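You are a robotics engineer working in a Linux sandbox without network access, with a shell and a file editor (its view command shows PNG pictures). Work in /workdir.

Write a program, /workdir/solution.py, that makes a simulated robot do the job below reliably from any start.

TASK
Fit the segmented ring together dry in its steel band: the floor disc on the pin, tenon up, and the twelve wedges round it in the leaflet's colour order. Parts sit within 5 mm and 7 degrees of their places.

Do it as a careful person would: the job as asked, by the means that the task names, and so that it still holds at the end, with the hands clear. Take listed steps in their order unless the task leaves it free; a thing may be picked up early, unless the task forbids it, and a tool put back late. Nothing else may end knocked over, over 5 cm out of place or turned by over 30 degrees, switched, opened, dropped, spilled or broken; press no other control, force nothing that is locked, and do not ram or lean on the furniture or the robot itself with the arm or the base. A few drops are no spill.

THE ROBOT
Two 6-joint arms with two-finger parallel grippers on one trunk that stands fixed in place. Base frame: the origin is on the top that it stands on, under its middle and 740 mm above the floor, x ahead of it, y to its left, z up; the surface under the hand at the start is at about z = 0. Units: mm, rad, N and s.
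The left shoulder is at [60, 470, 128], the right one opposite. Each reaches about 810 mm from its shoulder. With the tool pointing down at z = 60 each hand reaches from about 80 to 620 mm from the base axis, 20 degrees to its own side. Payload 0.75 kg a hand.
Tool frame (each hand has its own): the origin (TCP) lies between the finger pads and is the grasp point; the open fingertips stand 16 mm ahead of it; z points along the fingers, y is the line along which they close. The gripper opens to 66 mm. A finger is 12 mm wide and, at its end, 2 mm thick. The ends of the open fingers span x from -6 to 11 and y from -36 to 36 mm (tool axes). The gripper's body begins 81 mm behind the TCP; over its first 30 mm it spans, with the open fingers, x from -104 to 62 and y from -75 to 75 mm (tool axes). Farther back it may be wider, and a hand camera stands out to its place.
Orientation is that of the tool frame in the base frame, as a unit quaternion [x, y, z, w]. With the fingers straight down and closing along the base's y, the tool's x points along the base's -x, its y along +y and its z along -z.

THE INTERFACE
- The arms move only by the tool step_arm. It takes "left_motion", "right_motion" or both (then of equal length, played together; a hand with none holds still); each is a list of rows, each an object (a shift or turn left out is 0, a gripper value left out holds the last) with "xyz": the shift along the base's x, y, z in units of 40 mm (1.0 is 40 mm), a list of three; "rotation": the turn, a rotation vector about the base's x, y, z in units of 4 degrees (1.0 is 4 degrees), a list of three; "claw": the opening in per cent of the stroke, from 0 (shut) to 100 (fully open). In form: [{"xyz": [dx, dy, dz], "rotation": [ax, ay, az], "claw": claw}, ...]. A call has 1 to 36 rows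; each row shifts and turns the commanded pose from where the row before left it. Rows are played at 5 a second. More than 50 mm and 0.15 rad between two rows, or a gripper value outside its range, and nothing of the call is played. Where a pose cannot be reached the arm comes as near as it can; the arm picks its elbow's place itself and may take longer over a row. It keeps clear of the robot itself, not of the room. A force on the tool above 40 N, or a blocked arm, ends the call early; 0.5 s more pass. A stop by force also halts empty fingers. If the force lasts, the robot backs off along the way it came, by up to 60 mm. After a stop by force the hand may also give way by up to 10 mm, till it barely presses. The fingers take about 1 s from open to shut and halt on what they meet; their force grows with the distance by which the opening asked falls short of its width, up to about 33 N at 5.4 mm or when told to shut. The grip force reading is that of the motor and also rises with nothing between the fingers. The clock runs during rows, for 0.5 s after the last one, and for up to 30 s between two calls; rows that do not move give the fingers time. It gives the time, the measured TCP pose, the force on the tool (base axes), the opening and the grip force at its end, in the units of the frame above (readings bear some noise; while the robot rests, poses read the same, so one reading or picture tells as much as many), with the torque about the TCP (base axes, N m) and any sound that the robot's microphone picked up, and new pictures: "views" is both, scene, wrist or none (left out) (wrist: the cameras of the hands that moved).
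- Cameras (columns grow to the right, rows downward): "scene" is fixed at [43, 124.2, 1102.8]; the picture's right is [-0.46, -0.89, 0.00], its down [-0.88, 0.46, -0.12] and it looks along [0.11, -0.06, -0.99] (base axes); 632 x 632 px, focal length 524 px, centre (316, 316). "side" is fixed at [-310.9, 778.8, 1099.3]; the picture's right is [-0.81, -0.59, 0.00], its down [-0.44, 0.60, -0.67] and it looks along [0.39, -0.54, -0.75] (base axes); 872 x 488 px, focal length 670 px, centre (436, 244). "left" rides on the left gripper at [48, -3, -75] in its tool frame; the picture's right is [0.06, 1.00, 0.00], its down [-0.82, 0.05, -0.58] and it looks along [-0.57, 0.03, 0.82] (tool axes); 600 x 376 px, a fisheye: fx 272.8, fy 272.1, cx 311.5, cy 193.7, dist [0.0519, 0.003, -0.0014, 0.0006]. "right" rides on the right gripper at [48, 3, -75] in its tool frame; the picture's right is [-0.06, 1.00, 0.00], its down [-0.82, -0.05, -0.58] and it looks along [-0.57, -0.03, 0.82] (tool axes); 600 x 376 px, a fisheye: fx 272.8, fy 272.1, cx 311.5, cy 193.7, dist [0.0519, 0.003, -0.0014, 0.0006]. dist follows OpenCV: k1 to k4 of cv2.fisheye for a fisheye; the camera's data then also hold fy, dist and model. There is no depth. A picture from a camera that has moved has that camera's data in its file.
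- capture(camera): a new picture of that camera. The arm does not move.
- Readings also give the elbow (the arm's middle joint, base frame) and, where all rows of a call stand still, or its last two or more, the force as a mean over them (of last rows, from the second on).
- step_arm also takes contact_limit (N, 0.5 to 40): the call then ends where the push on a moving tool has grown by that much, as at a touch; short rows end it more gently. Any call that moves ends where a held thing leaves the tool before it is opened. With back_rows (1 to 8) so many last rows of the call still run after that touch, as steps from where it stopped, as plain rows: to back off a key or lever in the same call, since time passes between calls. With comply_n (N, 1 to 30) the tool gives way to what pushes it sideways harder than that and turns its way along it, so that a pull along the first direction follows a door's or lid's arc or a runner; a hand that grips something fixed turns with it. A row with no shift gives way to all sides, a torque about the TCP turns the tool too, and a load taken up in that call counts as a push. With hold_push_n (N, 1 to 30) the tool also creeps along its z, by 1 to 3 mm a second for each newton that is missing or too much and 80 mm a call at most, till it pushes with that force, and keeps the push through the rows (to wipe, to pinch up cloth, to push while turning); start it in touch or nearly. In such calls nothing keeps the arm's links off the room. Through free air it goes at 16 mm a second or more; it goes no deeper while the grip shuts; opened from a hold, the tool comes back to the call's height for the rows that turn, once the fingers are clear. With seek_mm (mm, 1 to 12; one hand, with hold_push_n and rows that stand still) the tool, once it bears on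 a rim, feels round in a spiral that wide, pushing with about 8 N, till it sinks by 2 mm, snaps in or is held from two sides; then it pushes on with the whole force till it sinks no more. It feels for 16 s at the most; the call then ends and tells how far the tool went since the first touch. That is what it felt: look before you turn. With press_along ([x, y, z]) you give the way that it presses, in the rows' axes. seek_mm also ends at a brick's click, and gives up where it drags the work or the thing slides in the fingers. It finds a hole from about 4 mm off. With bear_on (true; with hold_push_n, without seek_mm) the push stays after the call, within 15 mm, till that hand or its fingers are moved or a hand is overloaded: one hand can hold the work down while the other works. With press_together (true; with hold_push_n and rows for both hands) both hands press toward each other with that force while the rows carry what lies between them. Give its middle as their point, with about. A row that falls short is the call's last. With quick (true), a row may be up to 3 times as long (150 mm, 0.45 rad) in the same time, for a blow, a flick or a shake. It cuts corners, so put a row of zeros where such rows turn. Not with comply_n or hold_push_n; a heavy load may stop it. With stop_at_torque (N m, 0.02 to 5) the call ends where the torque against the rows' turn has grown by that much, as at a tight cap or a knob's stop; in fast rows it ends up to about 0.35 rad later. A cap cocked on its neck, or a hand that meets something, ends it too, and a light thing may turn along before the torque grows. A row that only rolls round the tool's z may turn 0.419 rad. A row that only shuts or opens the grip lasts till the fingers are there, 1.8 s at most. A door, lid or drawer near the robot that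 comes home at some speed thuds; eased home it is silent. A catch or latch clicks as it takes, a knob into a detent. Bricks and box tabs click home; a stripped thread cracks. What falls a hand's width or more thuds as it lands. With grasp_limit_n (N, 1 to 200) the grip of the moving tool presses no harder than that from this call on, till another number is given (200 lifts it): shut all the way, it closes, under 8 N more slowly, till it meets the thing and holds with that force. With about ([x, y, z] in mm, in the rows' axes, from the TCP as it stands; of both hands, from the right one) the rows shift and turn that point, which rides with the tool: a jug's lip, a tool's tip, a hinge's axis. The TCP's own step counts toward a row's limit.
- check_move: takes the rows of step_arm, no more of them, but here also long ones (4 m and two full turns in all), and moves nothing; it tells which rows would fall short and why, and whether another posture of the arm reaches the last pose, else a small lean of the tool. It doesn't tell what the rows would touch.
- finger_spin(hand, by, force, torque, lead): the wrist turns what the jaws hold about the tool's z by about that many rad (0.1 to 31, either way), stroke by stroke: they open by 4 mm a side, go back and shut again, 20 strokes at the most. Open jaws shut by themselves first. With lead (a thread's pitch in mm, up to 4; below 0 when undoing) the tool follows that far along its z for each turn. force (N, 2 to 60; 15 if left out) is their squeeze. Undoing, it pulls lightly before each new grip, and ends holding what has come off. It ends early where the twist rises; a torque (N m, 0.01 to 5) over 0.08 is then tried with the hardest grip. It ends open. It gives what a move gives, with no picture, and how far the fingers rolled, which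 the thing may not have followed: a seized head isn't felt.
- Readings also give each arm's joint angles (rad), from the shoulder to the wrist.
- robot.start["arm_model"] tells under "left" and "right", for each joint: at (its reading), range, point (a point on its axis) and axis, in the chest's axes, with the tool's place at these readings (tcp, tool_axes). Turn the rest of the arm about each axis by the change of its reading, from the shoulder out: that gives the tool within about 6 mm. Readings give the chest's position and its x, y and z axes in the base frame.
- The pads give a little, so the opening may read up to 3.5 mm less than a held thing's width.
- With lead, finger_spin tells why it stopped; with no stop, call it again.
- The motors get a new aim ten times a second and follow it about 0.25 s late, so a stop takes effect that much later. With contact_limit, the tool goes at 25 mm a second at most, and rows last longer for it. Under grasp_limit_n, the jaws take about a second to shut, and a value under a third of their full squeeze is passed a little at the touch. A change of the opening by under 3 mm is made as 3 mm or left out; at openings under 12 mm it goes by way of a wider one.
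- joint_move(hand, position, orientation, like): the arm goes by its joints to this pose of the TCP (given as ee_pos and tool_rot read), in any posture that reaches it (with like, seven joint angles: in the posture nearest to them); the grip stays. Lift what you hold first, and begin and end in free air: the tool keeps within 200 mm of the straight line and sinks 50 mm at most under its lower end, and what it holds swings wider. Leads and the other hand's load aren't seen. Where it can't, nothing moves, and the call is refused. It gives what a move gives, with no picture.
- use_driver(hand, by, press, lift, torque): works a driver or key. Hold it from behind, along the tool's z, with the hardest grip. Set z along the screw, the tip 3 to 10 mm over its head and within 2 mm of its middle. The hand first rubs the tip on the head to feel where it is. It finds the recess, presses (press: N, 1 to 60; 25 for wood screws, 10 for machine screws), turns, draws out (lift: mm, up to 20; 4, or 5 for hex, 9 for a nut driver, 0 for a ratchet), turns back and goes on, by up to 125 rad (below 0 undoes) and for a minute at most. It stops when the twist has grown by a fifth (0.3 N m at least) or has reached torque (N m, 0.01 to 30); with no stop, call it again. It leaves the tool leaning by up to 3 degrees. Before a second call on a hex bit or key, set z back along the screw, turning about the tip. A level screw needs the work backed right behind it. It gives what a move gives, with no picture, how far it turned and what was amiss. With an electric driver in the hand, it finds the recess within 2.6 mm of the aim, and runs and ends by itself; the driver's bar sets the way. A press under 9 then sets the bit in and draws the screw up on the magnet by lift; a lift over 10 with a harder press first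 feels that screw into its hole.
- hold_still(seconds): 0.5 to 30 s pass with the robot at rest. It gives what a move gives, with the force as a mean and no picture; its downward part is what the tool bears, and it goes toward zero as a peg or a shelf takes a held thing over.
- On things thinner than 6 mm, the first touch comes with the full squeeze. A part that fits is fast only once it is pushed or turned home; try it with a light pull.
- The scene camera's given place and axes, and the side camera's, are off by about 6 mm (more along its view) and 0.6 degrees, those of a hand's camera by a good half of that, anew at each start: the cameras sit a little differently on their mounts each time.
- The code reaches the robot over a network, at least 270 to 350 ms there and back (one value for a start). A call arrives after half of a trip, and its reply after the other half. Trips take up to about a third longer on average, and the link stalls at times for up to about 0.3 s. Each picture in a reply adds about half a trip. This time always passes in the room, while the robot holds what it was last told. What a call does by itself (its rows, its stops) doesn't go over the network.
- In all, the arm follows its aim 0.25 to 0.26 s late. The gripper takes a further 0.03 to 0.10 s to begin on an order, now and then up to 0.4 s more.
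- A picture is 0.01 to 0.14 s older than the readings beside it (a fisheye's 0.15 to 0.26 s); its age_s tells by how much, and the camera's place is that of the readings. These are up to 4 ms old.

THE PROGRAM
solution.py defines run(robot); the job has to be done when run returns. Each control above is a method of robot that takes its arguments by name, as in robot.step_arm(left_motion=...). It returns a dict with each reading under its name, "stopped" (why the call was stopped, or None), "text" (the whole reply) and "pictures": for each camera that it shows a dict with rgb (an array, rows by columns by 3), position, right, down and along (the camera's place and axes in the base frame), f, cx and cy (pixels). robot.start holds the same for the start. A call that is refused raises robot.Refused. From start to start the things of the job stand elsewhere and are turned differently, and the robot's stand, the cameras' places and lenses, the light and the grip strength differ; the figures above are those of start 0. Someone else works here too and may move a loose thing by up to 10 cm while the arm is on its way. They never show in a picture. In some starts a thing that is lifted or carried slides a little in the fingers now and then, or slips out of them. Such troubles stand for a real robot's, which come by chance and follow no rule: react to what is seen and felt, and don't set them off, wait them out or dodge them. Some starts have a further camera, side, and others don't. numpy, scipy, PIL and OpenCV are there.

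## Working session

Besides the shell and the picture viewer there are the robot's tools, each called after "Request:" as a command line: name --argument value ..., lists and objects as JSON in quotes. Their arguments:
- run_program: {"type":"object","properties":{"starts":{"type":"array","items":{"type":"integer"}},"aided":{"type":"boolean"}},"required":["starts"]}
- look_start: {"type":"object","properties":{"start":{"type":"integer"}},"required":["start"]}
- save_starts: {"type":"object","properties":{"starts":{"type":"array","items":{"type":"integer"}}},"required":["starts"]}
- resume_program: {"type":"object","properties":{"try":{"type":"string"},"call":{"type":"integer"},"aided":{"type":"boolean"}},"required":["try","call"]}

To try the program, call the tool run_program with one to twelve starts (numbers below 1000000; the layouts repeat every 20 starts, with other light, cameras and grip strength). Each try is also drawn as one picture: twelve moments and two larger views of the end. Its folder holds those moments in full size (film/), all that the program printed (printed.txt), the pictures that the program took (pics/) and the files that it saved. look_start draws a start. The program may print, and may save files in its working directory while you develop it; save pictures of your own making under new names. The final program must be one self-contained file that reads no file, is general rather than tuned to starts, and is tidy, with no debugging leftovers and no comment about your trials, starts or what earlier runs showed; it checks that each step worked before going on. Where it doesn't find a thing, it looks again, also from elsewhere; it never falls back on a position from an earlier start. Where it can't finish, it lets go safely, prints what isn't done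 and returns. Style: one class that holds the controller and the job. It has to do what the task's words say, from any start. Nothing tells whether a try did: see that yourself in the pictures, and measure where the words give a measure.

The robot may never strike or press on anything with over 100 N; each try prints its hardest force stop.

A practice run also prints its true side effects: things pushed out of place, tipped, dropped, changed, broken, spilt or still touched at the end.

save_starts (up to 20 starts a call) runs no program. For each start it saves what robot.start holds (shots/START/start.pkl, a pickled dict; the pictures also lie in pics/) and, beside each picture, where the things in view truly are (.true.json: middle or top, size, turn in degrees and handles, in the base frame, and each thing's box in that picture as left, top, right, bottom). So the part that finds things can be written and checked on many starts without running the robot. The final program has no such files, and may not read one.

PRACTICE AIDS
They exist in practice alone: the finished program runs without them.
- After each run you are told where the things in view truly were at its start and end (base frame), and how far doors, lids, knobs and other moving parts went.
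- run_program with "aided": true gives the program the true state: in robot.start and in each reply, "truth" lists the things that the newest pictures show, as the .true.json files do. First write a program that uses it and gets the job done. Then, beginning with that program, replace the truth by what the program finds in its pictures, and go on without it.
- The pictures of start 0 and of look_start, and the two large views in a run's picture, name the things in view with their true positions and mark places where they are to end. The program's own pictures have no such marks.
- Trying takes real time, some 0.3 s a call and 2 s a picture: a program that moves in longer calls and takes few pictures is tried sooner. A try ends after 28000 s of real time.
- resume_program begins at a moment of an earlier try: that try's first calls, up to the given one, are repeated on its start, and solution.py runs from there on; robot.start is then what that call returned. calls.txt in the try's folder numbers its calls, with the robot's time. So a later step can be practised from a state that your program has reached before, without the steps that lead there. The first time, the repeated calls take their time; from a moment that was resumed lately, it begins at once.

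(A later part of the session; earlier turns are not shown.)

```bash
cd /workdir && sed -n 1,520p src/c_job.py
```

```text
# ---------------------------------------------------------------- the job

def slot_pose(slot):
    """Where a part belongs, in the jig's frame; the slot is "disc" or a wedge's number."""
    if slot == "disc":
        return level_pose(0, 0, FLOOR + HEIGHT / 2)
    return round_jig(slot * PITCH, RING_RADIUS, FLOOR + HEIGHT / 2)


def kind_for(slot):
    return "disc" if slot == "disc" else ORDER[slot]


def top_up(placed, before):
    """A part's pose with its upper face as its top, or on its side the face that was so before."""
    both = placed, placed @ OVERTURNED
    if lean_of(placed) > 60 * DEG:
        return min(both, key=lambda each: gap_between(each, before)[1])
    return max(both, key=lambda each: each[2, 2])


def freedoms(kind, picking):
    """The turns of a part that the hand may assume, each with its cost.

    The disc is round. A wedge in a tight spot may be taken askew; it rights itself in the pads.
    """
    if kind == "disc":
        return [(level_pose(0, 0, 0, yaw), 0) for yaw in np.arange(12) * PITCH]
    leans = (0, 8, -8) if picking else (0,)
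    return [(pose(axes=turn(Y * lean * DEG)), abs(lean) / 16) for lean in leans]


def grip_width(kind):
    return 2 * TENON_RADIUS if kind == "disc" else WIDTH


def part_spread(kind, placed, across, height, lean, yaw):
    """The covariance of a part's pose; the disc's turn does not show and is held fast."""
    if kind == "disc":
        return spread(across, across, height, lean, lean, 0.01)
    return carried(spread(across, across, height, lean, lean, yaw), pose(axes=placed[:3, :3].T))


SLOTS = ["disc", *range(len(ORDER))]
# The score from which a patch of colour is surely a part, and the steps allowed without progress.
SURE, PATIENCE = 0.57, 30


class RingFitter:
    """Drives both arms and fits the ring together. A step that fails raises RuntimeError."""

    def __init__(self, robot):
        self.robot, self.reply = robot, robot.start
        self.arms = [self.new_arm(hand) for hand in ("left", "right")]
        self.jig = self.backdrop = None
        self.loose = []
        self.ring = {}
        self.setbacks = Counter()

    def new_arm(self, hand):
        """An arm's state. Its 18 errors are those of its base, its joints and its camera."""
        arm = Record(hand=hand, chain=read_chain(self.reply, hand), side=np.zeros(6),
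                     errors=np.zeros(18), lag=LAG, lag_doubt=LAG_DOUBT,
                     calibrated=False, view=None, jig=None, held=None, grip=None, width=None)
        deviations = np.r_[20, 20, 5, np.full(3, 0.7 * DEG), np.full(6, 2 * DEG),
                           4, 4, 6, np.full(3, 0.4 * DEG)]
        arm.doubt = np.diag(deviations ** 2)
        arm.aim = self.read_pose(arm)
        arm.mount = inv(arm.aim) @ camera_pose(self.reply["pictures"][hand])
        arm.angles = inverse(arm.chain, arm.aim)[0]
        return arm

    # ------------------------------------------------------------ where an arm is and can go

    def read_pose(self, arm):
        return pose(self.reply[f"{arm.hand}_ee_pos"],
                    Rotation.from_quat(self.reply[f"{arm.hand}_tool_rot"]).as_matrix())

    def opening(self, arm):
        return self.reply[f"{arm.hand}_opening"]

    @staticmethod
    def tool(arm, errors=None):
        errors = arm.errors if errors is None else errors
        return twist(errors[:6]) @ forward(arm.chain, arm.angles + errors[6:12])

    def camera(self, arm, errors):
        return self.tool(arm, errors) @ arm.mount @ twist(errors[12:])

    @staticmethod
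    def joints_for(arm, tool):
        """The joint readings at which the tool truly has that pose, and the reach left over."""
        angles, spare = inverse(arm.chain, inv(twist(arm.errors[:6])) @ tool)
        angles = angles - arm.errors[6:12]
        bend = angle_about(arm.chain.axes[2], *np.diff(arm.chain.points[[1, 2, 4]], axis=0))
        read_spare = 606 * (1 - np.cos((bend + angles[2] - arm.chain.at[2]) / 2))
        return angles, min(spare, read_spare)

    def room(self, tool):
        """The least gap from the gripper's body to the parts on the table or the backdrop."""
        x, y, z = apply(tool, BODY[:, :3]).T
        gaps = [np.where(BODY[:, 2] < -80, z - HEIGHT, np.inf)]
        if self.backdrop is not None:
            gaps.append(self.backdrop.wall - x)
            ahead = ((self.backdrop.front - x[:, None]) * np.cos(LEAFLET_LEAN)
                     + z[:, None] * np.sin(LEAFLET_LEAN))
            gaps.append(np.hypot(np.maximum(ahead, 0), self.backdrop.across - y[:, None]).min(1))
        return (np.min(gaps, 0) - BODY[:, 3]).min()

    def strain(self, arm, tool):
        """How near a pose is to the limits of reach, joints and room: 1 at a limit."""
        angles, spare = self.joints_for(arm, tool)
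        if spare < 1:
            return np.inf
        chain, shoulder, as_read = arm.chain, arm.chain.points[1, :2], forward(arm.chain, angles)
        slack = np.minimum(angles - chain.limits[:, 0], chain.limits[:, 1] - angles).min()
        room = min(self.room(tool), gap_to_post(tool, arm.errors[:2], POLE),
                   gap_to_post(as_read, (0, 0), POLE), gap_to_post(as_read, shoulder, PEDESTAL))
        from_shoulder = norm(apply(as_read, chain.wrist)[:2] - shoulder)
        margin = min(spare / 7, slack / 0.05, room / 8, (from_shoulder - 90) / 20)
        return 1 / margin if margin > 0 else np.inf

    # ------------------------------------------------------------ moving

    def path(self, arm, start, goal, stride):
        """Poses along a straight line, eased at both ends; the turn keeps to the joints' range."""
        first, last = (self.joints_for(arm, tool)[0] + arm.errors[6:12] for tool in (start, goal))
        distance = norm(goal[:3, 3] - start[:3, 3])
        swept = max(gap_between(start, goal)[1], abs((last - first) @ [-1, 0, 0, 0, 0, 1]))
        count = int(max(distance / stride, swept / 0.125)) + 2
        steps = np.minimum(np.minimum(np.arange(count), np.arange(count)[::-1]) + 1, 2)
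        base = twist(arm.errors[:6])[:3, :3]
        poses = [pose(start[:3, 3] + share * (goal[:3, 3] - start[:3, 3]),
                      base @ forward(arm.chain, first + share * (last - first))[:3, :3])
                 for share in np.cumsum(steps)[:-1] / steps.sum()]
        return poses + [goal]

    def play(self, arm, poses, opening=None, look=False, touching=False):
        """Lead the tool through these poses, aiming past each by what the joints lag."""
        rows, angles, aim, side = [], arm.angles, arm.aim, arm.side
        for tool in poses:
            wanted = self.joints_for(arm, tool)[0]
            moves = np.abs(wanted - angles) > 5e-4
            side = np.where(moves, np.sign(wanted - angles), side)
            angles = np.where(moves, wanted, angles)
            last_aim, aim = aim, aim_for(arm.chain, wanted, side, arm.lag)
            rows += rows_between(last_aim, aim)
        rows += [{} for _ in range(2 if look or not rows else 0)]
        if opening is not None:
            rows[0]["claw"] = 100 * opening / FULL_OPENING
            rows += [{} for _ in range(5 - len(rows))]
        trouble = self.send(arm, rows, look, check=gap_between(arm.aim, aim)[0] > 60)
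        if trouble:
            arm.side = np.zeros(6)
            lag = arm.lag * (np.arange(16) < (6 if "now the measured" in trouble else 16))
            arm.aim = aim_for(arm.chain, arm.angles, arm.side, lag)
            arm.lag_doubt = arm.lag_doubt + np.pad(spread(3, 3, 6, 0.8, 0.8, 0.4), (0, 10))
            raise RuntimeError(f"the {arm.hand} arm stopped: {trouble}")
        if poses and not touching:
            self.learn_lag(arm, aim, side)
        arm.aim, arm.side = aim, side
        if look:
            arm.view = make_view(self.reply["pictures"][arm.hand])
            arm.view.pose = self.camera(arm, arm.errors)

    def send(self, arm, rows, look, check):
        """Have the robot play the rows. Gives the reason if it did not play them all."""
        motion, trouble = f"{arm.hand}_motion", None
        if check:
            verdict = self.robot.check_move(**{motion: rows[:36]})["text"]
            if "every row is in reach" not in verdict:
                raise RuntimeError(f"the {arm.hand} arm cannot go there: {verdict}")
        while rows and not trouble:
            now, rows = rows[:36], rows[36:]
            self.reply = self.robot.step_arm(**{motion: now},
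                                             views="wrist" if look and not rows else "none")
            trouble = self.reply["stopped"] or ("out of reach" in self.reply["text"] and "no reach")
        for each in self.arms:
            each.angles = inverse(each.chain, self.read_pose(each))[0]
        return trouble

    @staticmethod
    def learn_lag(arm, aim, side):
        """A Kalman step on the arm's lag, from where it has come to rest at this command."""
        def miss(lag):
            return untwist(inv(aim) @ aim_for(arm.chain, arm.angles, side, lag))

        distance, angle = gap_between(arm.aim, aim)
        drift = np.pad(np.eye(6), (6, 4)) * 1e-6 * (0.3 + distance / 300 + angle / 2)
        doubt = arm.lag_doubt + drift
        slopes = jacobian(miss, arm.lag, np.full(16, 1e-5))
        gain = doubt @ slopes.T @ inv(slopes @ doubt @ slopes.T + spread(1, 1, 1.5, 0.2, 0.2, 0.2))
        arm.lag, arm.lag_doubt = arm.lag - gain @ miss(arm.lag), doubt - gain @ slopes @ doubt

    def glide(self, arm, goal, stride=15, **options):
        self.play(arm, self.path(arm, self.tool(arm), goal, stride), **options)

    def underside(self, arm, tool):
        """The height of the fingertips, or of the held part's underside."""
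        if arm.held is None:
            return apply(tool, finger_points(FULL_OPENING))[:, 2].min()
        return apply(tool @ arm.grip, hull(arm.held.kind))[:, 2].min()

    def travel_height(self):
        tops = [apply(part.pose, hull(part.kind))[:, 2].max() for part in self.loose
                if all(part is not arm.held for arm in self.arms)]
        return max([FLOOR + HEIGHT, *tops]) + HEADROOM

    def lifted(self, arm, tool):
        return raised(tool, max(0, self.travel_height() - self.underside(arm, tool)))

    def routes(self, arm, start, goal):
        """The straight way to a goal, then ways by a stop in the open."""
        yield self.path(arm, start, goal, 38)
        first, last = (self.joints_for(arm, tool)[0] for tool in (start, goal))
        middle, own = (start[:3, 3] + goal[:3, 3]) / 2, np.sign(arm.chain.points[1, 1])
        stops = [np.array([x, y, middle[2] + up]) for x, y, up in product(
            (170, 250, 330, 410), (middle[1], 60 * own, 180 * own, 300 * own), (0, 70))]
        stops.sort(key=lambda stop: norm(stop - start[:3, 3]) + norm(stop - goal[:3, 3]))
        for stop, share in product(stops, (0.5, 0.1, 0.9)):
            via = pose(stop, forward(arm.chain, first + share * (last - first))[:3, :3])
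            if self.strain(arm, via) < 1:
                yield self.path(arm, start, via, 38) + self.path(arm, via, goal, 38)

    def travel(self, arm, goal, **options):
        """Rise to the height of travel and go to the goal by a way that is clear."""
        if self.underside(arm, self.tool(arm)) < self.travel_height() - 6:
            self.glide(arm, self.lifted(arm, self.tool(arm)))
        start = self.tool(arm)
        limit = 1.1 * max(1, self.strain(arm, start), self.strain(arm, goal))
        for poses in self.routes(arm, start, goal):
            if all(self.strain(arm, tool) <= limit for tool in poses):
                return self.play(arm, poses, **options)
        raise RuntimeError(f"no clear way for the {arm.hand} arm")

    def park(self, arm):
        """Take an arm aside, out of the other arm's way and of the fixed cameras' sight."""
        place = arm.chain.points[1] + [230, 0, 90]
        tool = self.tool(arm)
        if norm(tool[:3, 3] - place) > 60:
            yaw = np.clip(wrap(yaw_of(tool @ DOWN)), -2, 2)
            self.travel(arm, level_pose(*place, yaw) @ DOWN)

    def call_on(self, arm):
        for other in self.arms:
            if other is not arm:
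                self.park(other)

    # ------------------------------------------------------------ seeing

    def arm_balls(self):
        """Balls (x, y, z, radius) that enclose the two arms."""
        balls = []
        for arm in self.arms:
            tool, shoulder = self.read_pose(arm), arm.chain.points[1]
            joints = [shoulder, self.reply[f"{arm.hand}_elbow"], apply(tool, arm.chain.wrist)]
            for first, second in zip(joints, joints[1:]):
                balls += [np.r_[point, 70] for point in np.linspace(first, second, 8)]
            balls += list(np.c_[apply(tool, BODY[:, :3]), BODY[:, 3] + 15])
        return balls

    def fixed_view(self, camera):
        """A picture of a fixed camera, its pose corrected by the jig if that is known."""
        view = make_view(self.robot.capture(camera=camera)["pictures"][camera], self.arm_balls())
        if self.jig is not None:
            foot = fit_plate(view, self.jig[:2, 3], self.placed_solids(self.jig))
            view.pose = pose(self.jig[:3, 3] - foot) @ view.pose
        return view

    def views_of_table(self):
        """Pictures of the table: from the fixed cameras first, then from the hands."""
        for arm in self.arms:
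            self.park(arm)
        for camera in ("scene", "side"):
            if camera in self.robot.start["pictures"]:
                yield self.fixed_view(camera)
        for arm in self.arms:
            own = np.sign(arm.chain.points[1, 1])
            for x, y in ((400, 380), (330, 170), (170, 50), (130, 250)):
                goal = level_pose(x, own * y, 210, -own * 0.6) @ DOWN
                if self.strain(arm, goal) < 1:
                    self.call_on(arm)
                    self.travel(arm, goal, look=True, opening=FULL_OPENING)
                    yield arm.view

    def views_round(self, arm, middle):
        """Pictures of a place by a hand's camera, from all round."""
        self.call_on(arm)
        toward = (arm.chain.points[1] - middle) * [1, 1, 0]
        for yaw, tilt, height in ((0, 0, 150), (1.2, 10, 100), (2.4, -10, 120), (0.6, -20, 90),
                                  (-1.2, 15, 110), (-2.4, 0, 90), (-0.5, 0, 100)):
            for distance in range(0, 200, 20):
                place = middle + distance * unit(toward) + Z * height
                goal = (level_pose(*place, np.arctan2(-toward[1], -toward[0]) + yaw) @ DOWN
                        @ pose(axes=turn(Y * tilt * DEG)) @ pose(-25 * X))
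                if self.strain(arm, goal) < 0.4:
                    self.travel(arm, goal, opening=FULL_OPENING, look=True)
                    yield arm.view
                    break

    def find_jig(self):
        for view in self.views_of_table():
            middle = find_plate(view)
            if middle is None:
                continue
            *middle, height = fit_plate(view, middle)
            view.pose = raised(view.pose, -height)
            self.backdrop = find_backdrop(view, middle)
            if self.backdrop is not None:
                self.jig = level_pose(*middle, 0, find_clamp(view, middle))
                return
        raise RuntimeError("the jig and the leaflet are not in sight")

    def in_work_area(self, middle):
        front = np.interp(middle[1], self.backdrop.across, self.backdrop.front)
        return -40 < middle[0] < front - 10 and abs(middle[1]) < 580

    def among_neighbours(self, middle):
        """Whether a place is so far aside that wood there may belong to other work."""
        return abs(middle[1] - self.jig[1, 3]) > NEIGHBOURS

    def placed_parts(self):
        return [(part.kind, self.jig @ part.pose) for part in self.ring.values()]

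    def spot_parts(self, view):
        """The loose parts in a picture, by their colour and outline."""
        for colour in WOODS:
            for middle, area in colour_blobs(view, colour, HEIGHT / 2, self.placed_parts()):
                kind = "disc" if colour == "walnut" and area > 6000 else colour
                if area > 22000 or not self.in_work_area(middle):
                    continue
                ground = self.grounds(middle)[0]
                match = match_shape(view, kind, middle, resting(kind, RESTS[0], ground), 15)
                least = 0.68 if self.among_neighbours(middle) else 0.4
                if match.score > least and match.seen > 0.5 and (match.bare > 0.3 or ground > 0):
                    yield Record(kind=kind, pose=match.pose, score=match.score, seen=False)

    def survey(self, kind):
        """List the loose parts anew, from ever more places till one of this kind is found."""
        self.loose, self.setbacks = [], Counter()
        for view in self.views_of_table():
            for part in sorted(self.spot_parts(view), key=lambda part: -part.score):
                place = part.pose[:2, 3]
                if all(norm(place - known.pose[:2, 3]) > 35 for known in self.loose):
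                    self.loose.append(part)
            self.debug("survey", [(p.kind[0], *p.pose[:2, 3].round(), round(p.score, 2)) for p in self.loose])  #D
            if any(part.kind == kind and part.score > SURE for part in self.loose):
                return

    def grounds(self, middle):
        """The heights at which a part can rest about there, the likeliest first."""
        radius = norm(middle[:2] - self.jig[:2, 3])
        if radius > PLATE_RADIUS + 5:
            return [0.0, HEIGHT]
        return [FLOOR, FLOOR + DISC_THICKNESS, FLOOR + HEIGHT] + [0.0] * bool(radius > RING_RADIUS)

    def apparent_doubt(self, arm, guess, camera):
        """How a thing at `guess` seems to shift with the arm's errors, and its covariance."""
        now = camera(arm.errors)
        slopes = jacobian(lambda errors: untwist(inv(guess) @ now @ inv(camera(errors)) @ guess),
                          arm.errors, np.full(18, 1e-4))
        return slopes, slopes @ arm.doubt @ slopes.T

    def fit_known(self, arm, guess, edges_for, reaches, camera, noise, others=(), learn=True):
        """Fit the edges of a thing whose pose is known, and learn the arm's errors from it."""
        view = Record(**{**vars(arm.view), "pose": camera(arm.errors)})
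        slopes, prior = self.apparent_doubt(arm, guess, camera)
        prior += carried(noise, inv(guess) @ view.pose)
        fit = fit_edges(view, guess, edges_for, prior, reaches, others)
        fit.good = fit.count > 25 and fit.share > 0.5
        if fit.good and learn:
            gain = arm.doubt @ slopes.T @ inv(prior)
            arm.errors = arm.errors + gain @ fit.change
            arm.doubt = arm.doubt - gain @ (prior - fit.covariance) @ gain.T
            arm.view.pose = self.camera(arm, arm.errors)
            fit.pose = arm.view.pose @ inv(view.pose) @ fit.pose
        return fit

    def placed_solids(self, jig, without=None):
        return [piece for slot, part in self.ring.items() if slot != without
                for piece in solids(part.kind, jig @ part.pose)]

    def ring_edges(self, eye):
        """The edges of the jig and of the parts in it, but for those that a push may shift."""
        edges = jig_edges()
        for part in self.ring.values():
            for edge in part_edges(part.kind, apply(inv(part.pose), eye), top_only=True):
                if part.kind == "disc" or abs(edge.tangents[0, 1]) > 0.9:
                    edges.append(moved_edge(edge, part.pose))
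        return edges

    def held_solids(self, arm):
        return [] if arm.held is None else solids(arm.held.kind, self.tool(arm) @ arm.grip)

    def sight_jig(self, arm, others=(), learn=False, reaches=(8, 4, 2.5)):
        """Measure the jig's pose as the hand's camera sees it."""
        others = [*others, *self.held_solids(arm), *self.placed_solids(self.jig)]
        for tried in (reaches, (25, 14, 8, 4, 2.5)):
            fit = self.fit_known(arm, self.jig, self.ring_edges, tried,
                                 lambda errors: self.camera(arm, errors),
                                 spread(0.7, 0.7, 0.7, 0.25, 0.25, 0.25), others, learn)
            self.debug(" jig", fit.count, round(fit.share, 2), fit.change * [1, 1, 1, 57, 57, 57])  #D
            if fit.good:
                arm.jig = fit.pose
                return
        raise RuntimeError("the jig does not show in the hand's picture")

    def sight_seated(self, arm, slot, guess):
        """Fit a part that is taken to be seated at about this pose in the jig's frame."""
        guess = arm.jig @ guess
        doubt = part_spread(kind_for(slot), guess, 2, 0.3, 0.2, 2)
        others = self.placed_solids(arm.jig, slot) + self.held_solids(arm)
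        fit = fit_edges(arm.view, guess, lambda eye: part_edges(kind_for(slot), eye, top_only=True),
                        doubt, (8, 4, 2), others)
        fit.pose, fit.good = inv(arm.jig) @ fit.pose, fit.count > 20 and fit.share > 0.5
        return fit

    def review_ring(self, arm):
        """Measure anew the parts of the ring that are in sight. Gives their slots."""
        found = []
        for slot, part in self.ring.items():
            fit = self.sight_seated(arm, slot, part.pose)
            self.debug("  review", slot, fit.count, round(fit.share, 2), untwist(inv(slot_pose(slot)) @ fit.pose) * [1, 1, 1, 57, 57, 57])  #D
            if fit.good:
                part.pose = fit.pose
                found.append(slot)
        return found

    def refine(self, arm, kind, guess, doubt, reaches):
        up = guess[2, :3]
        return fit_edges(arm.view, guess, lambda eye: part_edges(kind, eye, up), doubt, reaches,
                         self.placed_solids(arm.jig))

    def fit_lying(self, arm, kind, guess, doubt, reaches):
        """The fit of a loose part. Its merit is low if it is unclear, or sunk in something."""
        fit = self.refine(arm, kind, guess, part_spread(kind, guess, *doubt), reaches)
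        corners = apply(fit.pose, 0.8 * hull(kind))
        sunk = clearance(np.vstack([corners, corners.mean(0)]), self.fixed_solids()).min() < -1
        fit.merit = fit.share * min(1, fit.count / 40) * (not sunk)
        return fit

    def locate(self, arm, kind, middle, any_way):
        """The fit of a part about there, lying flat or else in any way; None if there is none."""
        grounds = self.grounds(middle)
        match = match_shape(arm.view, kind, middle, resting(kind, RESTS[0], grounds[0]), 15)
        best = self.fit_lying(arm, kind, match.pose, (5, 3, 1, 8), (10, 6, 3, 2))
        self.debug(" locate", kind, round(match.score, 2), best.count, round(best.merit, 2), best.pose[:3, 3])  #D
        if best.merit < 0.75 and any_way:
            matches = sorted((match_shape(arm.view, kind, middle, posture, 25)
                              for posture in postures(kind, grounds)), key=lambda m: -m.score)
            for match in matches[:24]:
                fit = self.fit_lying(arm, kind, match.pose, (6, 8, 10, 10), (14, 9, 6, 4, 3, 2))
                fit.merit -= 0.1
                best = max(best, fit, key=lambda each: each.merit)
            self.debug(" askew", round(matches[0].score, 2), best.count, round(best.merit, 2), best.pose[:3, 3], round(lean_of(best.pose) / DEG))  #D
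        return best if best.merit > (0.68 if any_way else 0.75) else None

    def look_for(self, arm, part):
        """Find a loose part again in the hand's picture, where it was or nearby."""
        place, disc = part.pose[:2, 3], part.kind == "disc"
        known = [(other.kind, other.pose) for other in self.loose if other is not part]
        blobs = colour_blobs(arm.view, "walnut" if disc else part.kind, part.pose[2, 3],
                             known + self.placed_parts())
        middles = sorted((middle for middle, area in blobs if (area > 4000) == disc
                          and norm(middle - place) < 160 and self.in_work_area(middle)),
                         key=lambda middle: norm(middle - place))
        for middle in [*middles[:3], place]:
            fit = self.locate(arm, part.kind, middle, not self.among_neighbours(middle))
            if fit is not None:
                part.pose, part.seen, part.score = top_up(fit.pose, part.pose), True, 1.0
                return True
        return False

    def look_beside(self, arm, part):
        """Measure the parts that lie so near this one that the fingers may meet them."""
        for other in self.loose:
            if not other.seen and norm((other.pose - part.pose)[:2, 3]) < 70:
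                fit = self.locate(arm, other.kind, other.pose[:2, 3], any_way=False)
                if fit is not None and norm((fit.pose - part.pose)[:3, 3]) > 15:
                    other.pose, other.seen = top_up(fit.pose, other.pose), True

    def holds(self, arm):
        return arm.held is not None and self.opening(arm) > HEIGHT / 2

    def sight_held(self, arm):
        """Measure how the held part sits in the fingers; it may have slid."""
        kind, tool = arm.held.kind, self.tool(arm)
        if not self.holds(arm):
            raise RuntimeError(f"the {kind} part is not in the fingers")
        fits = []
        for scale, reaches in ((1, (6, 3, 2)), (4, (30, 18, 10, 5, 2.5))):
            slide = spread(2 * scale, 0.5, 2 * scale, 0.7, 2 * scale, 0.7)
            doubt = carried(slide, pose(axes=arm.grip[:3, :3].T))
            fits.append(self.refine(arm, kind, tool @ arm.grip, doubt, reaches))
            self.debug(" held", fits[-1].count, round(fits[-1].share, 2), fits[-1].change * [1, 1, 1, 57, 57, 57])  #D
            if fits[-1].share > 0.7:
                break
        fit = fits[-1] if fits[-1].share > max(0.7, fits[0].share + 0.2) else fits[0]
        if fit.count < 12 or fit.share < 0.45:
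            raise RuntimeError(f"cannot make out the {kind} part in the fingers")
        arm.grip = inv(tool) @ fit.pose

    # ------------------------------------------------------------ calibrating

    def calibrate(self, arm):
        """Learn an arm's errors from pictures of its fingers and of the jig."""
        self.call_on(arm)
        fingers = [self.learn_from_fingers(arm, FULL_OPENING, (30, 20, 12, 8, 5, 3)),
                   self.learn_from_fingers(arm, 25, (12, 6, 3))]
        known = 0
        for _ in self.views_round(arm, self.jig[:3, 3]):
            known += self.learn_from_jig(arm, first=not known)
        self.debug("errors", known, arm.errors[:3], arm.errors[3:12] / DEG, arm.errors[12:15])  #D
        if known < 3 or not any(fingers):
            raise RuntimeError(f"the {arm.hand} hand cannot make out the jig or its fingers")
        arm.calibrated = True

    def learn_from_fingers(self, arm, opening, reaches):
        self.play(arm, [], opening=opening, look=True)
```

```bash
cd /workdir && sed -n 521,1200p src/c_job.py
```

```text
        fit = self.fit_known(arm, np.eye(4), lambda eye: finger_edges(self.opening(arm)), reaches,
                             lambda errors: arm.mount @ twist(errors[12:]),
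                             spread(0.2, 0.2, 0.2, 0.05, 0.05, 0.05))
        self.debug("fingers", fit.count, round(fit.share, 2), arm.errors[12:15])  #D
        return fit.good

    def learn_from_jig(self, arm, first):
        middle = find_plate(arm.view) if first else None
        if middle is not None:
            arm.errors[:2] += self.jig[:2, 3] - middle
        try:
            self.sight_jig(arm, learn=True, reaches=(40, 25, 12, 6, 3, 2.5))
        except RuntimeError:
            return False
        return True

    # ------------------------------------------------------------ choosing a grasp

    def fixed_solids(self):
        return [(Z[None], np.zeros(1)), *solids("jig", self.jig), *self.placed_solids(self.jig)]

    def obstacles(self, part):
        """The table and the solids on it, other than this part."""
        return self.fixed_solids() + [piece for other in self.loose if other is not part
                                      for piece in solids(other.kind, other.pose)]

    def opening_for(self, part, tool, width):
        """The widest useful opening with which the fingers clear everything else, or None."""
        pieces = self.obstacles(part)
        for spare in (16, 11, 7):
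            opening = min(width + spare, FULL_OPENING)
            if clearance(apply(tool, finger_points(opening)), pieces).min() > spare / 5:
                return opening
        return None

    def hover_over(self, tool):
        """The pose, back along the fingers, from which the camera sees what lies at `tool`."""
        rise = self.travel_height() + 4 - apply(tool, finger_points(FULL_OPENING))[:, 2].min()
        return tool @ pose(Z * max(rise, 35) / tool[2, 2])

    def grasp_strain(self, arm, tool, picking, limit):
        """The worst strain at a grasp and above it; infinite if that passes the limit."""
        poses = [raised(tool, max(25, FLOOR + 2 * HEIGHT + HEADROOM - tool[2, 3])), tool]
        worst = 0
        for each in poses + [self.hover_over(tool)] * picking:
            worst = max(worst, self.strain(arm, each))
            if worst > limit:
                return np.inf
        return worst

    def grasp_cost(self, arm, kind, placed, grasp, picking, limit=0.85):
        """The cost of holding a part at `placed` with this grasp, and the tool's pose for it."""
        best = np.inf, None
        for freedom, extra in freedoms(kind, picking):
            if extra < best[0]:
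                tool = placed @ freedom @ grasp
                cost = extra + self.grasp_strain(arm, tool, picking, limit)
                if cost < best[0]:
                    best = cost, tool
        return best

    def options(self, kind, placed, name, picking):
        """For each (arm, flip, tilt) that can hold a part there: the cost and the tool's pose."""
        result = {}
        for index, flip, tilt in product(range(2), (1,) if kind == "disc" else (1, -1), TILTS):
            cost, tool = self.grasp_cost(self.arms[index], kind, placed, grasp_pose(flip, tilt),
                                         picking)
            if tool is not None:
                key = index, flip, tilt
                result[key] = cost + abs(tilt) + self.setbacks[name, key], tool
        return result

    def pick_options(self, part):
        if lean_of(part.pose) > 30 * DEG:
            return {}
        options = self.options(part.kind, part.pose, id(part), True)
        return {key: (cost, tool) for key, (cost, tool) in options.items()
                if not part.seen or self.opening_for(part, tool, grip_width(part.kind))}

    def choose(self, slot):
        """The plan for the next slot: which part, by which arm and grasp, to which pose."""
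        kind = kind_for(slot)
        parts = sorted((part for part in self.loose if part.kind == kind),
                       key=lambda part: -part.score)
        parts = [part for part in parts if part.score > SURE] or parts
        parts = [part for part in parts if part.pose[2, 3] > HEIGHT / 2 + 5] or parts
        slots = [each for each in SLOTS if each not in self.ring and kind_for(each) == kind]
        picks = [self.pick_options(part) for part in parts]
        places = [self.options(kind, self.jig @ slot_pose(each), each, False) for each in slots]
        usable = [index for index in range(len(parts)) if picks[index]][:len(slots)]
        if not usable:
            return next(filter(None, map(self.plan_righting, parts)), None)

        def direct(pick, place):
            return min(((pick[key][0] + place[key][0], key) for key in pick if key in place),
                       default=(8.0, None))

        costs = np.array([[direct(picks[index], place)[0] for index in usable] for place in places])
        costs[0] -= 100
        index = usable[linear_sum_assignment(costs)[1][0]]
        part, key = parts[index], direct(picks[index], places[0])[1]
        if key is None:
            return self.plan_relay(part, picks[index], places[0])
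        return Record(part=part, key=key, arm=self.arms[key[0]], grasp=grasp_pose(*key[1:]),
                      width=grip_width(kind), pick=picks[index][key][1],
                      place=places[0][key][1], slot=slot)

    def plan_righting(self, part):
        """A plan to take a wedge by any two opposite faces and lay it down flat in the open."""
        plans = []
        faces = enumerate((WIDTH, LENGTH, HEIGHT) if part.kind != "disc" else ())
        for (axis, width), index, flip, tilt in product(faces, range(2), (1, -1), TILTS):
            arm, key, closing = self.arms[index], (index, flip, tilt, axis), part.pose[:3, axis]
            if abs(closing[2]) > 0.65:
                continue
            up = unit(Z - closing * closing[2])
            pick = (pose(part.pose[:3, 3], np.column_stack([closing, np.cross(up, closing), up]))
                    @ grasp_pose(flip, tilt))
            cost = self.grasp_strain(arm, pick, True, 0.85) + self.setbacks[id(part), key]
            if cost < np.inf and self.opening_for(part, pick, width):
                grip = inv(pick) @ part.pose
                laid = laying_pose(grip) @ grip
                cost += 3 * max(lean_of(laid), 0.4) + (laid[2, 2] < 0) + abs(tilt) + abs(closing[2])
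                plans.append(Record(part=part, key=key, arm=arm, grasp=inv(grip), width=width,
                                    pick=pick, place=None, slot=None, cost=cost))
        return min(plans, key=lambda plan: plan.cost, default=None)

    def free_spots(self, part):
        """Bare places on the table for a part, those that both arms reach best first."""
        need = 14 + (DISC_RADIUS if part.kind == "disc" else LENGTH * 0.6)
        points = np.array(list(product(range(60, 480, 20), range(-400, 401, 20), [10.0])))
        front = np.interp(points[:, 1], self.backdrop.across, self.backdrop.front)
        stretch = [norm(points[:, :2] - arm.chain.points[1, :2], axis=1) for arm in self.arms]
        gaps = np.min([clearance(points, self.obstacles(part)[1:]), front - 30 - points[:, 0],
                       norm(points[:, :2], axis=1) - 85, np.min(stretch, 0) - 190,
                       NEIGHBOURS - np.abs(points[:, 1] - self.jig[1, 3])], 0)
        order = np.argsort(np.max(stretch, 0).clip(540) - np.minimum(gaps, need + 25))
        return points[order][gaps[order] > need]

    def plan_relay(self, part, picks, places):
        """A plan to set a part down where a grasp that suits its slot can take it up."""
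        firsts, seconds = (sorted(options, key=lambda key: options[key][0])[:6]
                           for options in (picks, places))
        yaws = [0] if part.kind == "disc" else np.arange(12) * PITCH
        plans = []
        for spot in self.free_spots(part)[:90:3]:
            for yaw in yaws:
                placed = level_pose(spot[0], spot[1], HEIGHT / 2, yaw)
                onward = min((places[key][0] + self.grasp_cost(
                    self.arms[key[0]], part.kind, placed, grasp_pose(*key[1:]), True, 0.6)[0]
                    for key in seconds), default=np.inf)
                for key in firsts if onward < np.inf else ():
                    arm, grasp = self.arms[key[0]], grasp_pose(*key[1:])
                    cost, tool = self.grasp_cost(arm, part.kind, placed, grasp, False)
                    if tool is not None:
                        plans.append(Record(part=part, key=key, arm=arm, grasp=grasp, slot=None,
                                            width=grip_width(part.kind), pick=picks[key][1],
                                            place=tool,
                                            cost=cost + picks[key][0] + onward))
            if len(plans) > 20:
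                break
        return min(plans, key=lambda plan: plan.cost, default=None)

    # ------------------------------------------------------------ picking and placing

    def grasp(self, plan):
        """Close the fingers on the part. False if it lies otherwise than planned for."""
        arm, part = plan.arm, plan.part
        self.call_on(arm)
        relative = inv(part.pose) @ plan.pick
        self.travel(arm, self.hover_over(plan.pick), look=True,
                    opening=min(plan.width + 18, FULL_OPENING))
        if not self.look_for(arm, part):
            self.search(arm, part)
            return False
        self.look_beside(arm, part)
        tool = min((part.pose @ same @ relative for same in (np.eye(4), OVERTURNED)),
                   key=lambda tool: gap_between(tool, plan.pick)[1])
        relative = inv(part.pose) @ tool
        distance, angle = gap_between(tool, plan.pick)
        opening = self.opening_for(part, tool, plan.width)
        cost = self.grasp_strain(arm, tool, True, 1)
        self.debug("seen", part.kind, part.pose[:3, 3], round(distance, 1), round(angle / DEG), opening, cost)  #D
        if distance > 30 or angle > 30 * DEG or opening is None or cost > 1:
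            return False
        across = (opening - plan.width) / 2 - 1.5
        for back, slack in ((24, [4, across / 2, 5]), (0, [2.5, across, 1.8])):
            for _ in range(5):
                self.glide(arm, tool @ pose(-Z * back), opening=opening, look=True)
                doubt = part_spread(part.kind, part.pose, 2, 2, 1.5, 2)
                fit = self.refine(arm, part.kind, part.pose, doubt, (10, 5, 2.5))
                if fit.count < 20 or fit.share < 0.55:
                    self.debug(" gone", fit.count, fit.share)  #D
                    self.glide(arm, self.hover_over(tool))
                    return False
                part.pose = fit.pose
                tool = part.pose @ relative
                miss = np.abs(inv(tool @ pose(-Z * back)) @ self.tool(arm))[:3, 3]
                self.debug(" near", back, fit.count, round(fit.share, 2), untwist(inv(tool @ pose(-Z * back)) @ self.tool(arm)) * [1, 1, 1, 57, 57, 57])  #D
                if (miss < slack).all() or (miss[2] > 8 and not back):
                    break
            if (miss > 2 * np.array(slack)).any():
                raise RuntimeError(f"the fingers do not get round the {part.kind} part")
        arm.grip = inv(self.tool(arm)) @ tool @ inv(plan.grasp)
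        arm.grip[1, 3] = 0
        self.play(arm, [], opening=0)
        arm.held, arm.width = part, plan.width
        return True

    def lift(self, arm):
        tool = self.tool(arm)
        self.glide(arm, self.lifted(arm, tool), stride=10, look=True)
        self.debug("gripped", self.opening(arm))  #D
        self.sight_held(arm)

    def let_go(self, arm):
        """Open the fingers, draw them up and look at the part that they leave."""
        part, tool = arm.held, self.tool(arm)
        part.pose = tool @ arm.grip
        self.play(arm, [], opening=min(arm.width + 13, FULL_OPENING))
        arm.held = None
        clear = raised(tool, 20)
        self.play(arm, self.path(arm, tool, clear, 7) + [self.lifted(arm, clear)], look=True)
        return part

    def set_down(self, arm, tool):
        """Put the held part on the table, under that pose of the tool."""
        self.travel(arm, self.lifted(arm, tool), look=True)
        if self.holds(arm):
            with suppress(RuntimeError):
                self.sight_held(arm)
        tool = raised(tool, -self.underside(arm, tool))
        self.glide(arm, raised(tool, 12))
        self.glide(arm, raised(tool, -1), stride=4, touching=True)
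        part = self.let_go(arm)
        if not self.look_for(arm, part):
            self.search(arm, part)

    def angles_for(self, slot):
        """Where round the ring a wedge comes down, and where it is then set.

        The wedges are set a little closer than their pitch, which leaves room for the last.
        """
        nominal = slot * PITCH
        before, after = (
            wrap(yaw_of(self.ring[each % len(ORDER)].pose) - each * PITCH)
            if each % len(ORDER) in self.ring else None for each in (slot - 1, slot + 1))
        if before is not None and after is not None:
            return (nominal + (before + after) / 2,) * 2
        entry = home = (1.8 - 0.25 * slot) / RING_RADIUS
        if before is not None:
            entry = max(home, before + 2 / RING_RADIUS)
        if after is not None:
            entry = min(home, after - 2 / RING_RADIUS)
        return nominal + entry, nominal + home

    def miss_of(self, arm, goal):
        """How far the held part is seen to be from a pose in the jig's frame, in its axes."""
        self.sight_held(arm)
        self.sight_jig(arm)
        miss = untwist(inv(arm.jig @ goal) @ self.tool(arm) @ arm.grip)
        self.debug("miss", goal[2, 3].round(), miss * [1, 1, 1, 57, 57, 57], self.reply[f"{arm.hand}_contact_force"])  #D
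        return miss

    def steer(self, arm, way, slack):
        """Lead the held part along poses in the jig's frame. False if it lands on something."""
        for _ in range(4):
            tools = [self.tool(arm)] + [arm.jig @ each @ inv(arm.grip) for each in way]
            self.play(arm, [tool for first, second in zip(tools, tools[1:])
                            for tool in self.path(arm, first, second, 6)], look=True)
            way = way[-1:]
            miss = self.miss_of(arm, way[0])
            if miss[2] > 7 or (np.abs(miss) < [*slack, 4, 0.03, 0.03, 0.03]).all():
                break
        return miss[2] < 7

    def lower(self, arm, goal, sway):
        """Lower the held part to its seat, swaying it so that it slips off any rim it meets."""
        start = (inv(arm.jig @ goal) @ self.tool(arm) @ arm.grip)[2, 3]
        heights, phases = np.linspace(start, 0, 17)[1:], np.arange(1, 17) * np.pi / 4
        steps = [*np.c_[sway[0] * np.sin(phases), sway[1] * np.cos(phases), heights], -Z, -2 * Z]
        self.play(arm, [arm.jig @ goal @ pose(step) @ inv(arm.grip) for step in steps],
                  look=True, touching=True)
        return self.miss_of(arm, goal)[2] < (2.5 if arm.held.kind == "disc" else 4)

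    def slide(self, arm, home):
        """Slide the held wedge along the band, with any that are in its way, and set it down."""
        push = np.array([0, 0, 1.5])
        for _ in range(5):
            miss = (inv(arm.jig @ home) @ self.tool(arm) @ arm.grip)[1, 3]
            if abs(miss) < 1.3:
                break
            self.glide(arm, arm.jig @ home @ pose(push) @ inv(arm.grip), stride=2, look=True,
                       touching=True)
            push[1] -= 0.7 * self.miss_of(arm, home)[1]

    def seat_part(self, arm, slot, seat, attempt):
        """One attempt to bring the held part down into its slot. Gives the seat if it is in."""
        if slot == "disc":
            stages = [([raised(seat, 24)], (3, 3)), ([raised(seat, 12)], (1.8, 1.8))]
        else:
            self.review_ring(arm)
            entry, seat = (round_jig(angle, RING_RADIUS, seat[2, 3])
                           for angle in self.angles_for(slot))
            out = 8 if len(self.ring) > 1 else 0
            stages = [([entry @ pose((out, 0, HEIGHT + 7))], (3, 1.8)),
                      ([entry @ pose((out, 0, 15)), seat @ pose((0.5, 0, 13))], (2, 2))]
        sway = np.array([1, slot == "disc"]) * (1 + 0.4 * attempt)
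        if all(self.steer(arm, *stage) for stage in stages) and self.lower(arm, seat, sway):
            return seat
        return None

    def insert(self, plan):
        """Carry the held part to its slot, seat it there and let go of it."""
        arm, slot = plan.arm, plan.slot
        planned = inv(self.jig) @ plan.place @ inv(plan.grasp)
        for attempt in range(4):
            self.travel(arm, self.lifted(arm, self.jig @ planned @ inv(arm.grip)), look=True)
            self.sight_held(arm)
            self.sight_jig(arm, learn=True)
            seat = self.seat_part(arm, slot, planned, attempt)
            if seat is not None:
                break
        else:
            raise RuntimeError(f"the {arm.held.kind} part does not go home")
        if slot != "disc":
            self.slide(arm, seat)
        self.check_seat(arm, self.let_go(arm), slot, seat)

    def check_seat(self, arm, part, slot, seat):
        """Measure a part that was just set in the ring, and count it as placed if it is."""
        self.sight_jig(arm, solids(part.kind, part.pose))
        fit = self.sight_seated(arm, slot, seat)
        self.debug("SEAT", slot, fit.count, round(fit.share, 2), untwist(inv(slot_pose(slot)) @ fit.pose) * [1, 1, 1, 57, 57, 57])  #D
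        if not fit.good or norm((fit.pose - seat)[:3, 3]) > 5:
            raise RuntimeError(f"the {part.kind} part does not sit in its place")
        part.pose = fit.pose if slot != "disc" else pose(fit.pose[:3, 3])
        self.ring[slot] = part
        self.loose = [other for other in self.loose if other is not part]
        self.review_ring(arm)

    # ------------------------------------------------------------ the whole job

    def fill(self, slot):
        """One move toward filling a slot: a part goes there, or to where it can be regrasped."""
        plan = self.choose(slot)
        if plan is None:
            self.survey(kind_for(slot))
            plan = self.choose(slot)
        if plan is None:
            raise RuntimeError(f"no {kind_for(slot)} part can be taken up")
        self.debug("PLAN", slot, plan.slot, plan.arm.hand, plan.key[1], round(plan.key[2] / DEG), plan.key[3:], plan.pick[:3, 3], plan.place is not None and plan.place[:3, 3])  #D
        self.setbacks[id(plan.part), plan.key] += 0.2
        if self.grasp(plan):
            self.lift(plan.arm)
            if plan.place is None:
                self.set_down(plan.arm, self.spot_for_held(plan.arm))
            elif plan.slot is None:
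                self.set_down(plan.arm, plan.place)
            else:
                self.setbacks[slot, plan.key] += 0.2
                self.insert(plan)

    def inspect(self):
        """Measure the whole ring. A wedge that is not seated counts as loose again."""
        unseen = set(self.ring) - {"disc"}
        for arm in sorted(self.arms, key=lambda arm: norm(arm.chain.points[1] - self.jig[:3, 3])):
            for _ in self.views_round(arm, self.jig[:3, 3]):
                self.sight_jig(arm)
                unseen -= set(self.review_ring(arm))
                if not unseen:
                    return
        for slot in unseen:
            self.loosen(slot)

    def loosen(self, slot):
        part = self.ring.pop(slot)
        part.pose, part.seen = self.jig @ part.pose, False
        self.loose.append(part)

    def misfit(self, slot):
        """How far a placed part is from its place, as a share of what is allowed."""
        distance, angle = gap_between(slot_pose(slot), self.ring[slot].pose)
        return max(distance / 5, angle / (7 * DEG))

    def adjust(self, slot):
        """Take hold of a seated wedge again and slide it to its place."""
        self.loosen(slot)
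        plan = self.choose(slot)
        if plan is not None and plan.slot == slot and self.grasp(plan):
            arm = plan.arm
            self.play(arm, [], look=True)
            self.miss_of(arm, slot_pose(slot))
            self.slide(arm, slot_pose(slot))
            self.check_seat(arm, self.let_go(arm), slot, slot_pose(slot))

    def finish(self):
        """Check the full ring and correct its worst wedge if need be. True if all is well."""
        self.inspect()
        if len(self.ring) < len(SLOTS):
            return False
        worst = max(SLOTS[1:], key=self.misfit)
        self.debug("INSPECT", np.array([untwist(inv(slot_pose(s)) @ self.ring[s].pose)[1] for s in SLOTS]), worst, self.misfit(worst))  #D
        if self.misfit(worst) < 0.65:
            return True
        self.adjust(worst)
        return False

    def advance(self, afresh):
        """Take the next step of the job, `afresh` with a new survey. True if none is left."""
        self.empty_hands()
        if afresh:
            self.loose = []
        uncalibrated = [arm for arm in self.arms if not arm.calibrated]
        empty = [slot for slot in SLOTS if slot not in self.ring]
        if self.jig is None:
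            self.find_jig()
        elif uncalibrated:
            self.calibrate(uncalibrated[-1])
        elif empty:
            self.fill(empty[0])
        else:
            return self.finish()
        return False

    def spot_for_held(self, arm):
        """The tool's pose for setting the held part down on a bare place near it."""
        here, lean = self.tool(arm), laying_pose(arm.grip)
        offset = inv(pose((lean @ arm.grip)[:3, 3])) @ lean
        spots = sorted(self.free_spots(arm.held), key=lambda spot: norm(spot[:2] - here[:2, 3]))
        for spot, yaw in product(spots[::3], (0, 0.6, -0.6, 1.2, -1.2, 2, -2, 3)):
            tool = level_pose(*spot[:2], 0, yaw_of(here @ DOWN) + yaw) @ offset
            tool = raised(tool, -self.underside(arm, tool))
            if self.grasp_strain(arm, tool, True, 0.5) < np.inf:
                return tool
        raise RuntimeError("there is no place to set the part down")

    def search(self, arm, part):
        """Look from all round for a part that is not where it should be, or else forget it."""
        views = self.views_round(arm, part.pose[:3, 3] * [1, 1, 0] + 25 * Z)
        if not any(self.look_for(arm, part) for _ in islice(views, 4)):
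            self.loose = [other for other in self.loose if other is not part]

    def empty_hands(self):
        """After a failed step: set down what is held, and look for what was lost."""
        for arm in self.arms:
            part = arm.held
            if self.holds(arm):
                self.set_down(arm, self.spot_for_held(arm))
            elif part is not None:
                part.pose, part.seen, arm.held = self.tool(arm) @ arm.grip, False, None
                part.pose[2, 3] = self.grounds(part.pose[:2, 3])[0] + HEIGHT / 2
                self.glide(arm, raised(self.tool(arm), 30))
                for other in self.loose:
                    other.seen = False
                self.search(arm, part)

    def attempt(self, step, *arguments):
        """Take a step and give its result, or None if it fails."""
        try:
            return step(*arguments)
        except (RuntimeError, ValueError, self.robot.Refused) as trouble:
            print(f"Setback: {trouble}")
            self.debug("TROUBLE", trouble)  #D
            return None

    def run(self):
        """Work till the ring is done, or till many steps in a row have not added to it."""
        done, most, idle = False, 0, 0
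        while not done and idle < PATIENCE:
            done = self.attempt(self.advance, idle % 8 == 7)
            idle = 0 if len(self.ring) > most else idle + 1
            most = max(most, len(self.ring))
        self.attempt(self.empty_hands)
        for arm in self.arms:
            self.attempt(self.park, arm)
        missing = [kind_for(slot) for slot in SLOTS if slot not in self.ring]
        if done:
            print("The ring is fitted.")
        elif missing:
            print("Not done. Parts that are not in the ring:", ", ".join(missing))
        else:
            print("Not done. All parts are in the ring, but it has not passed its check.")
```

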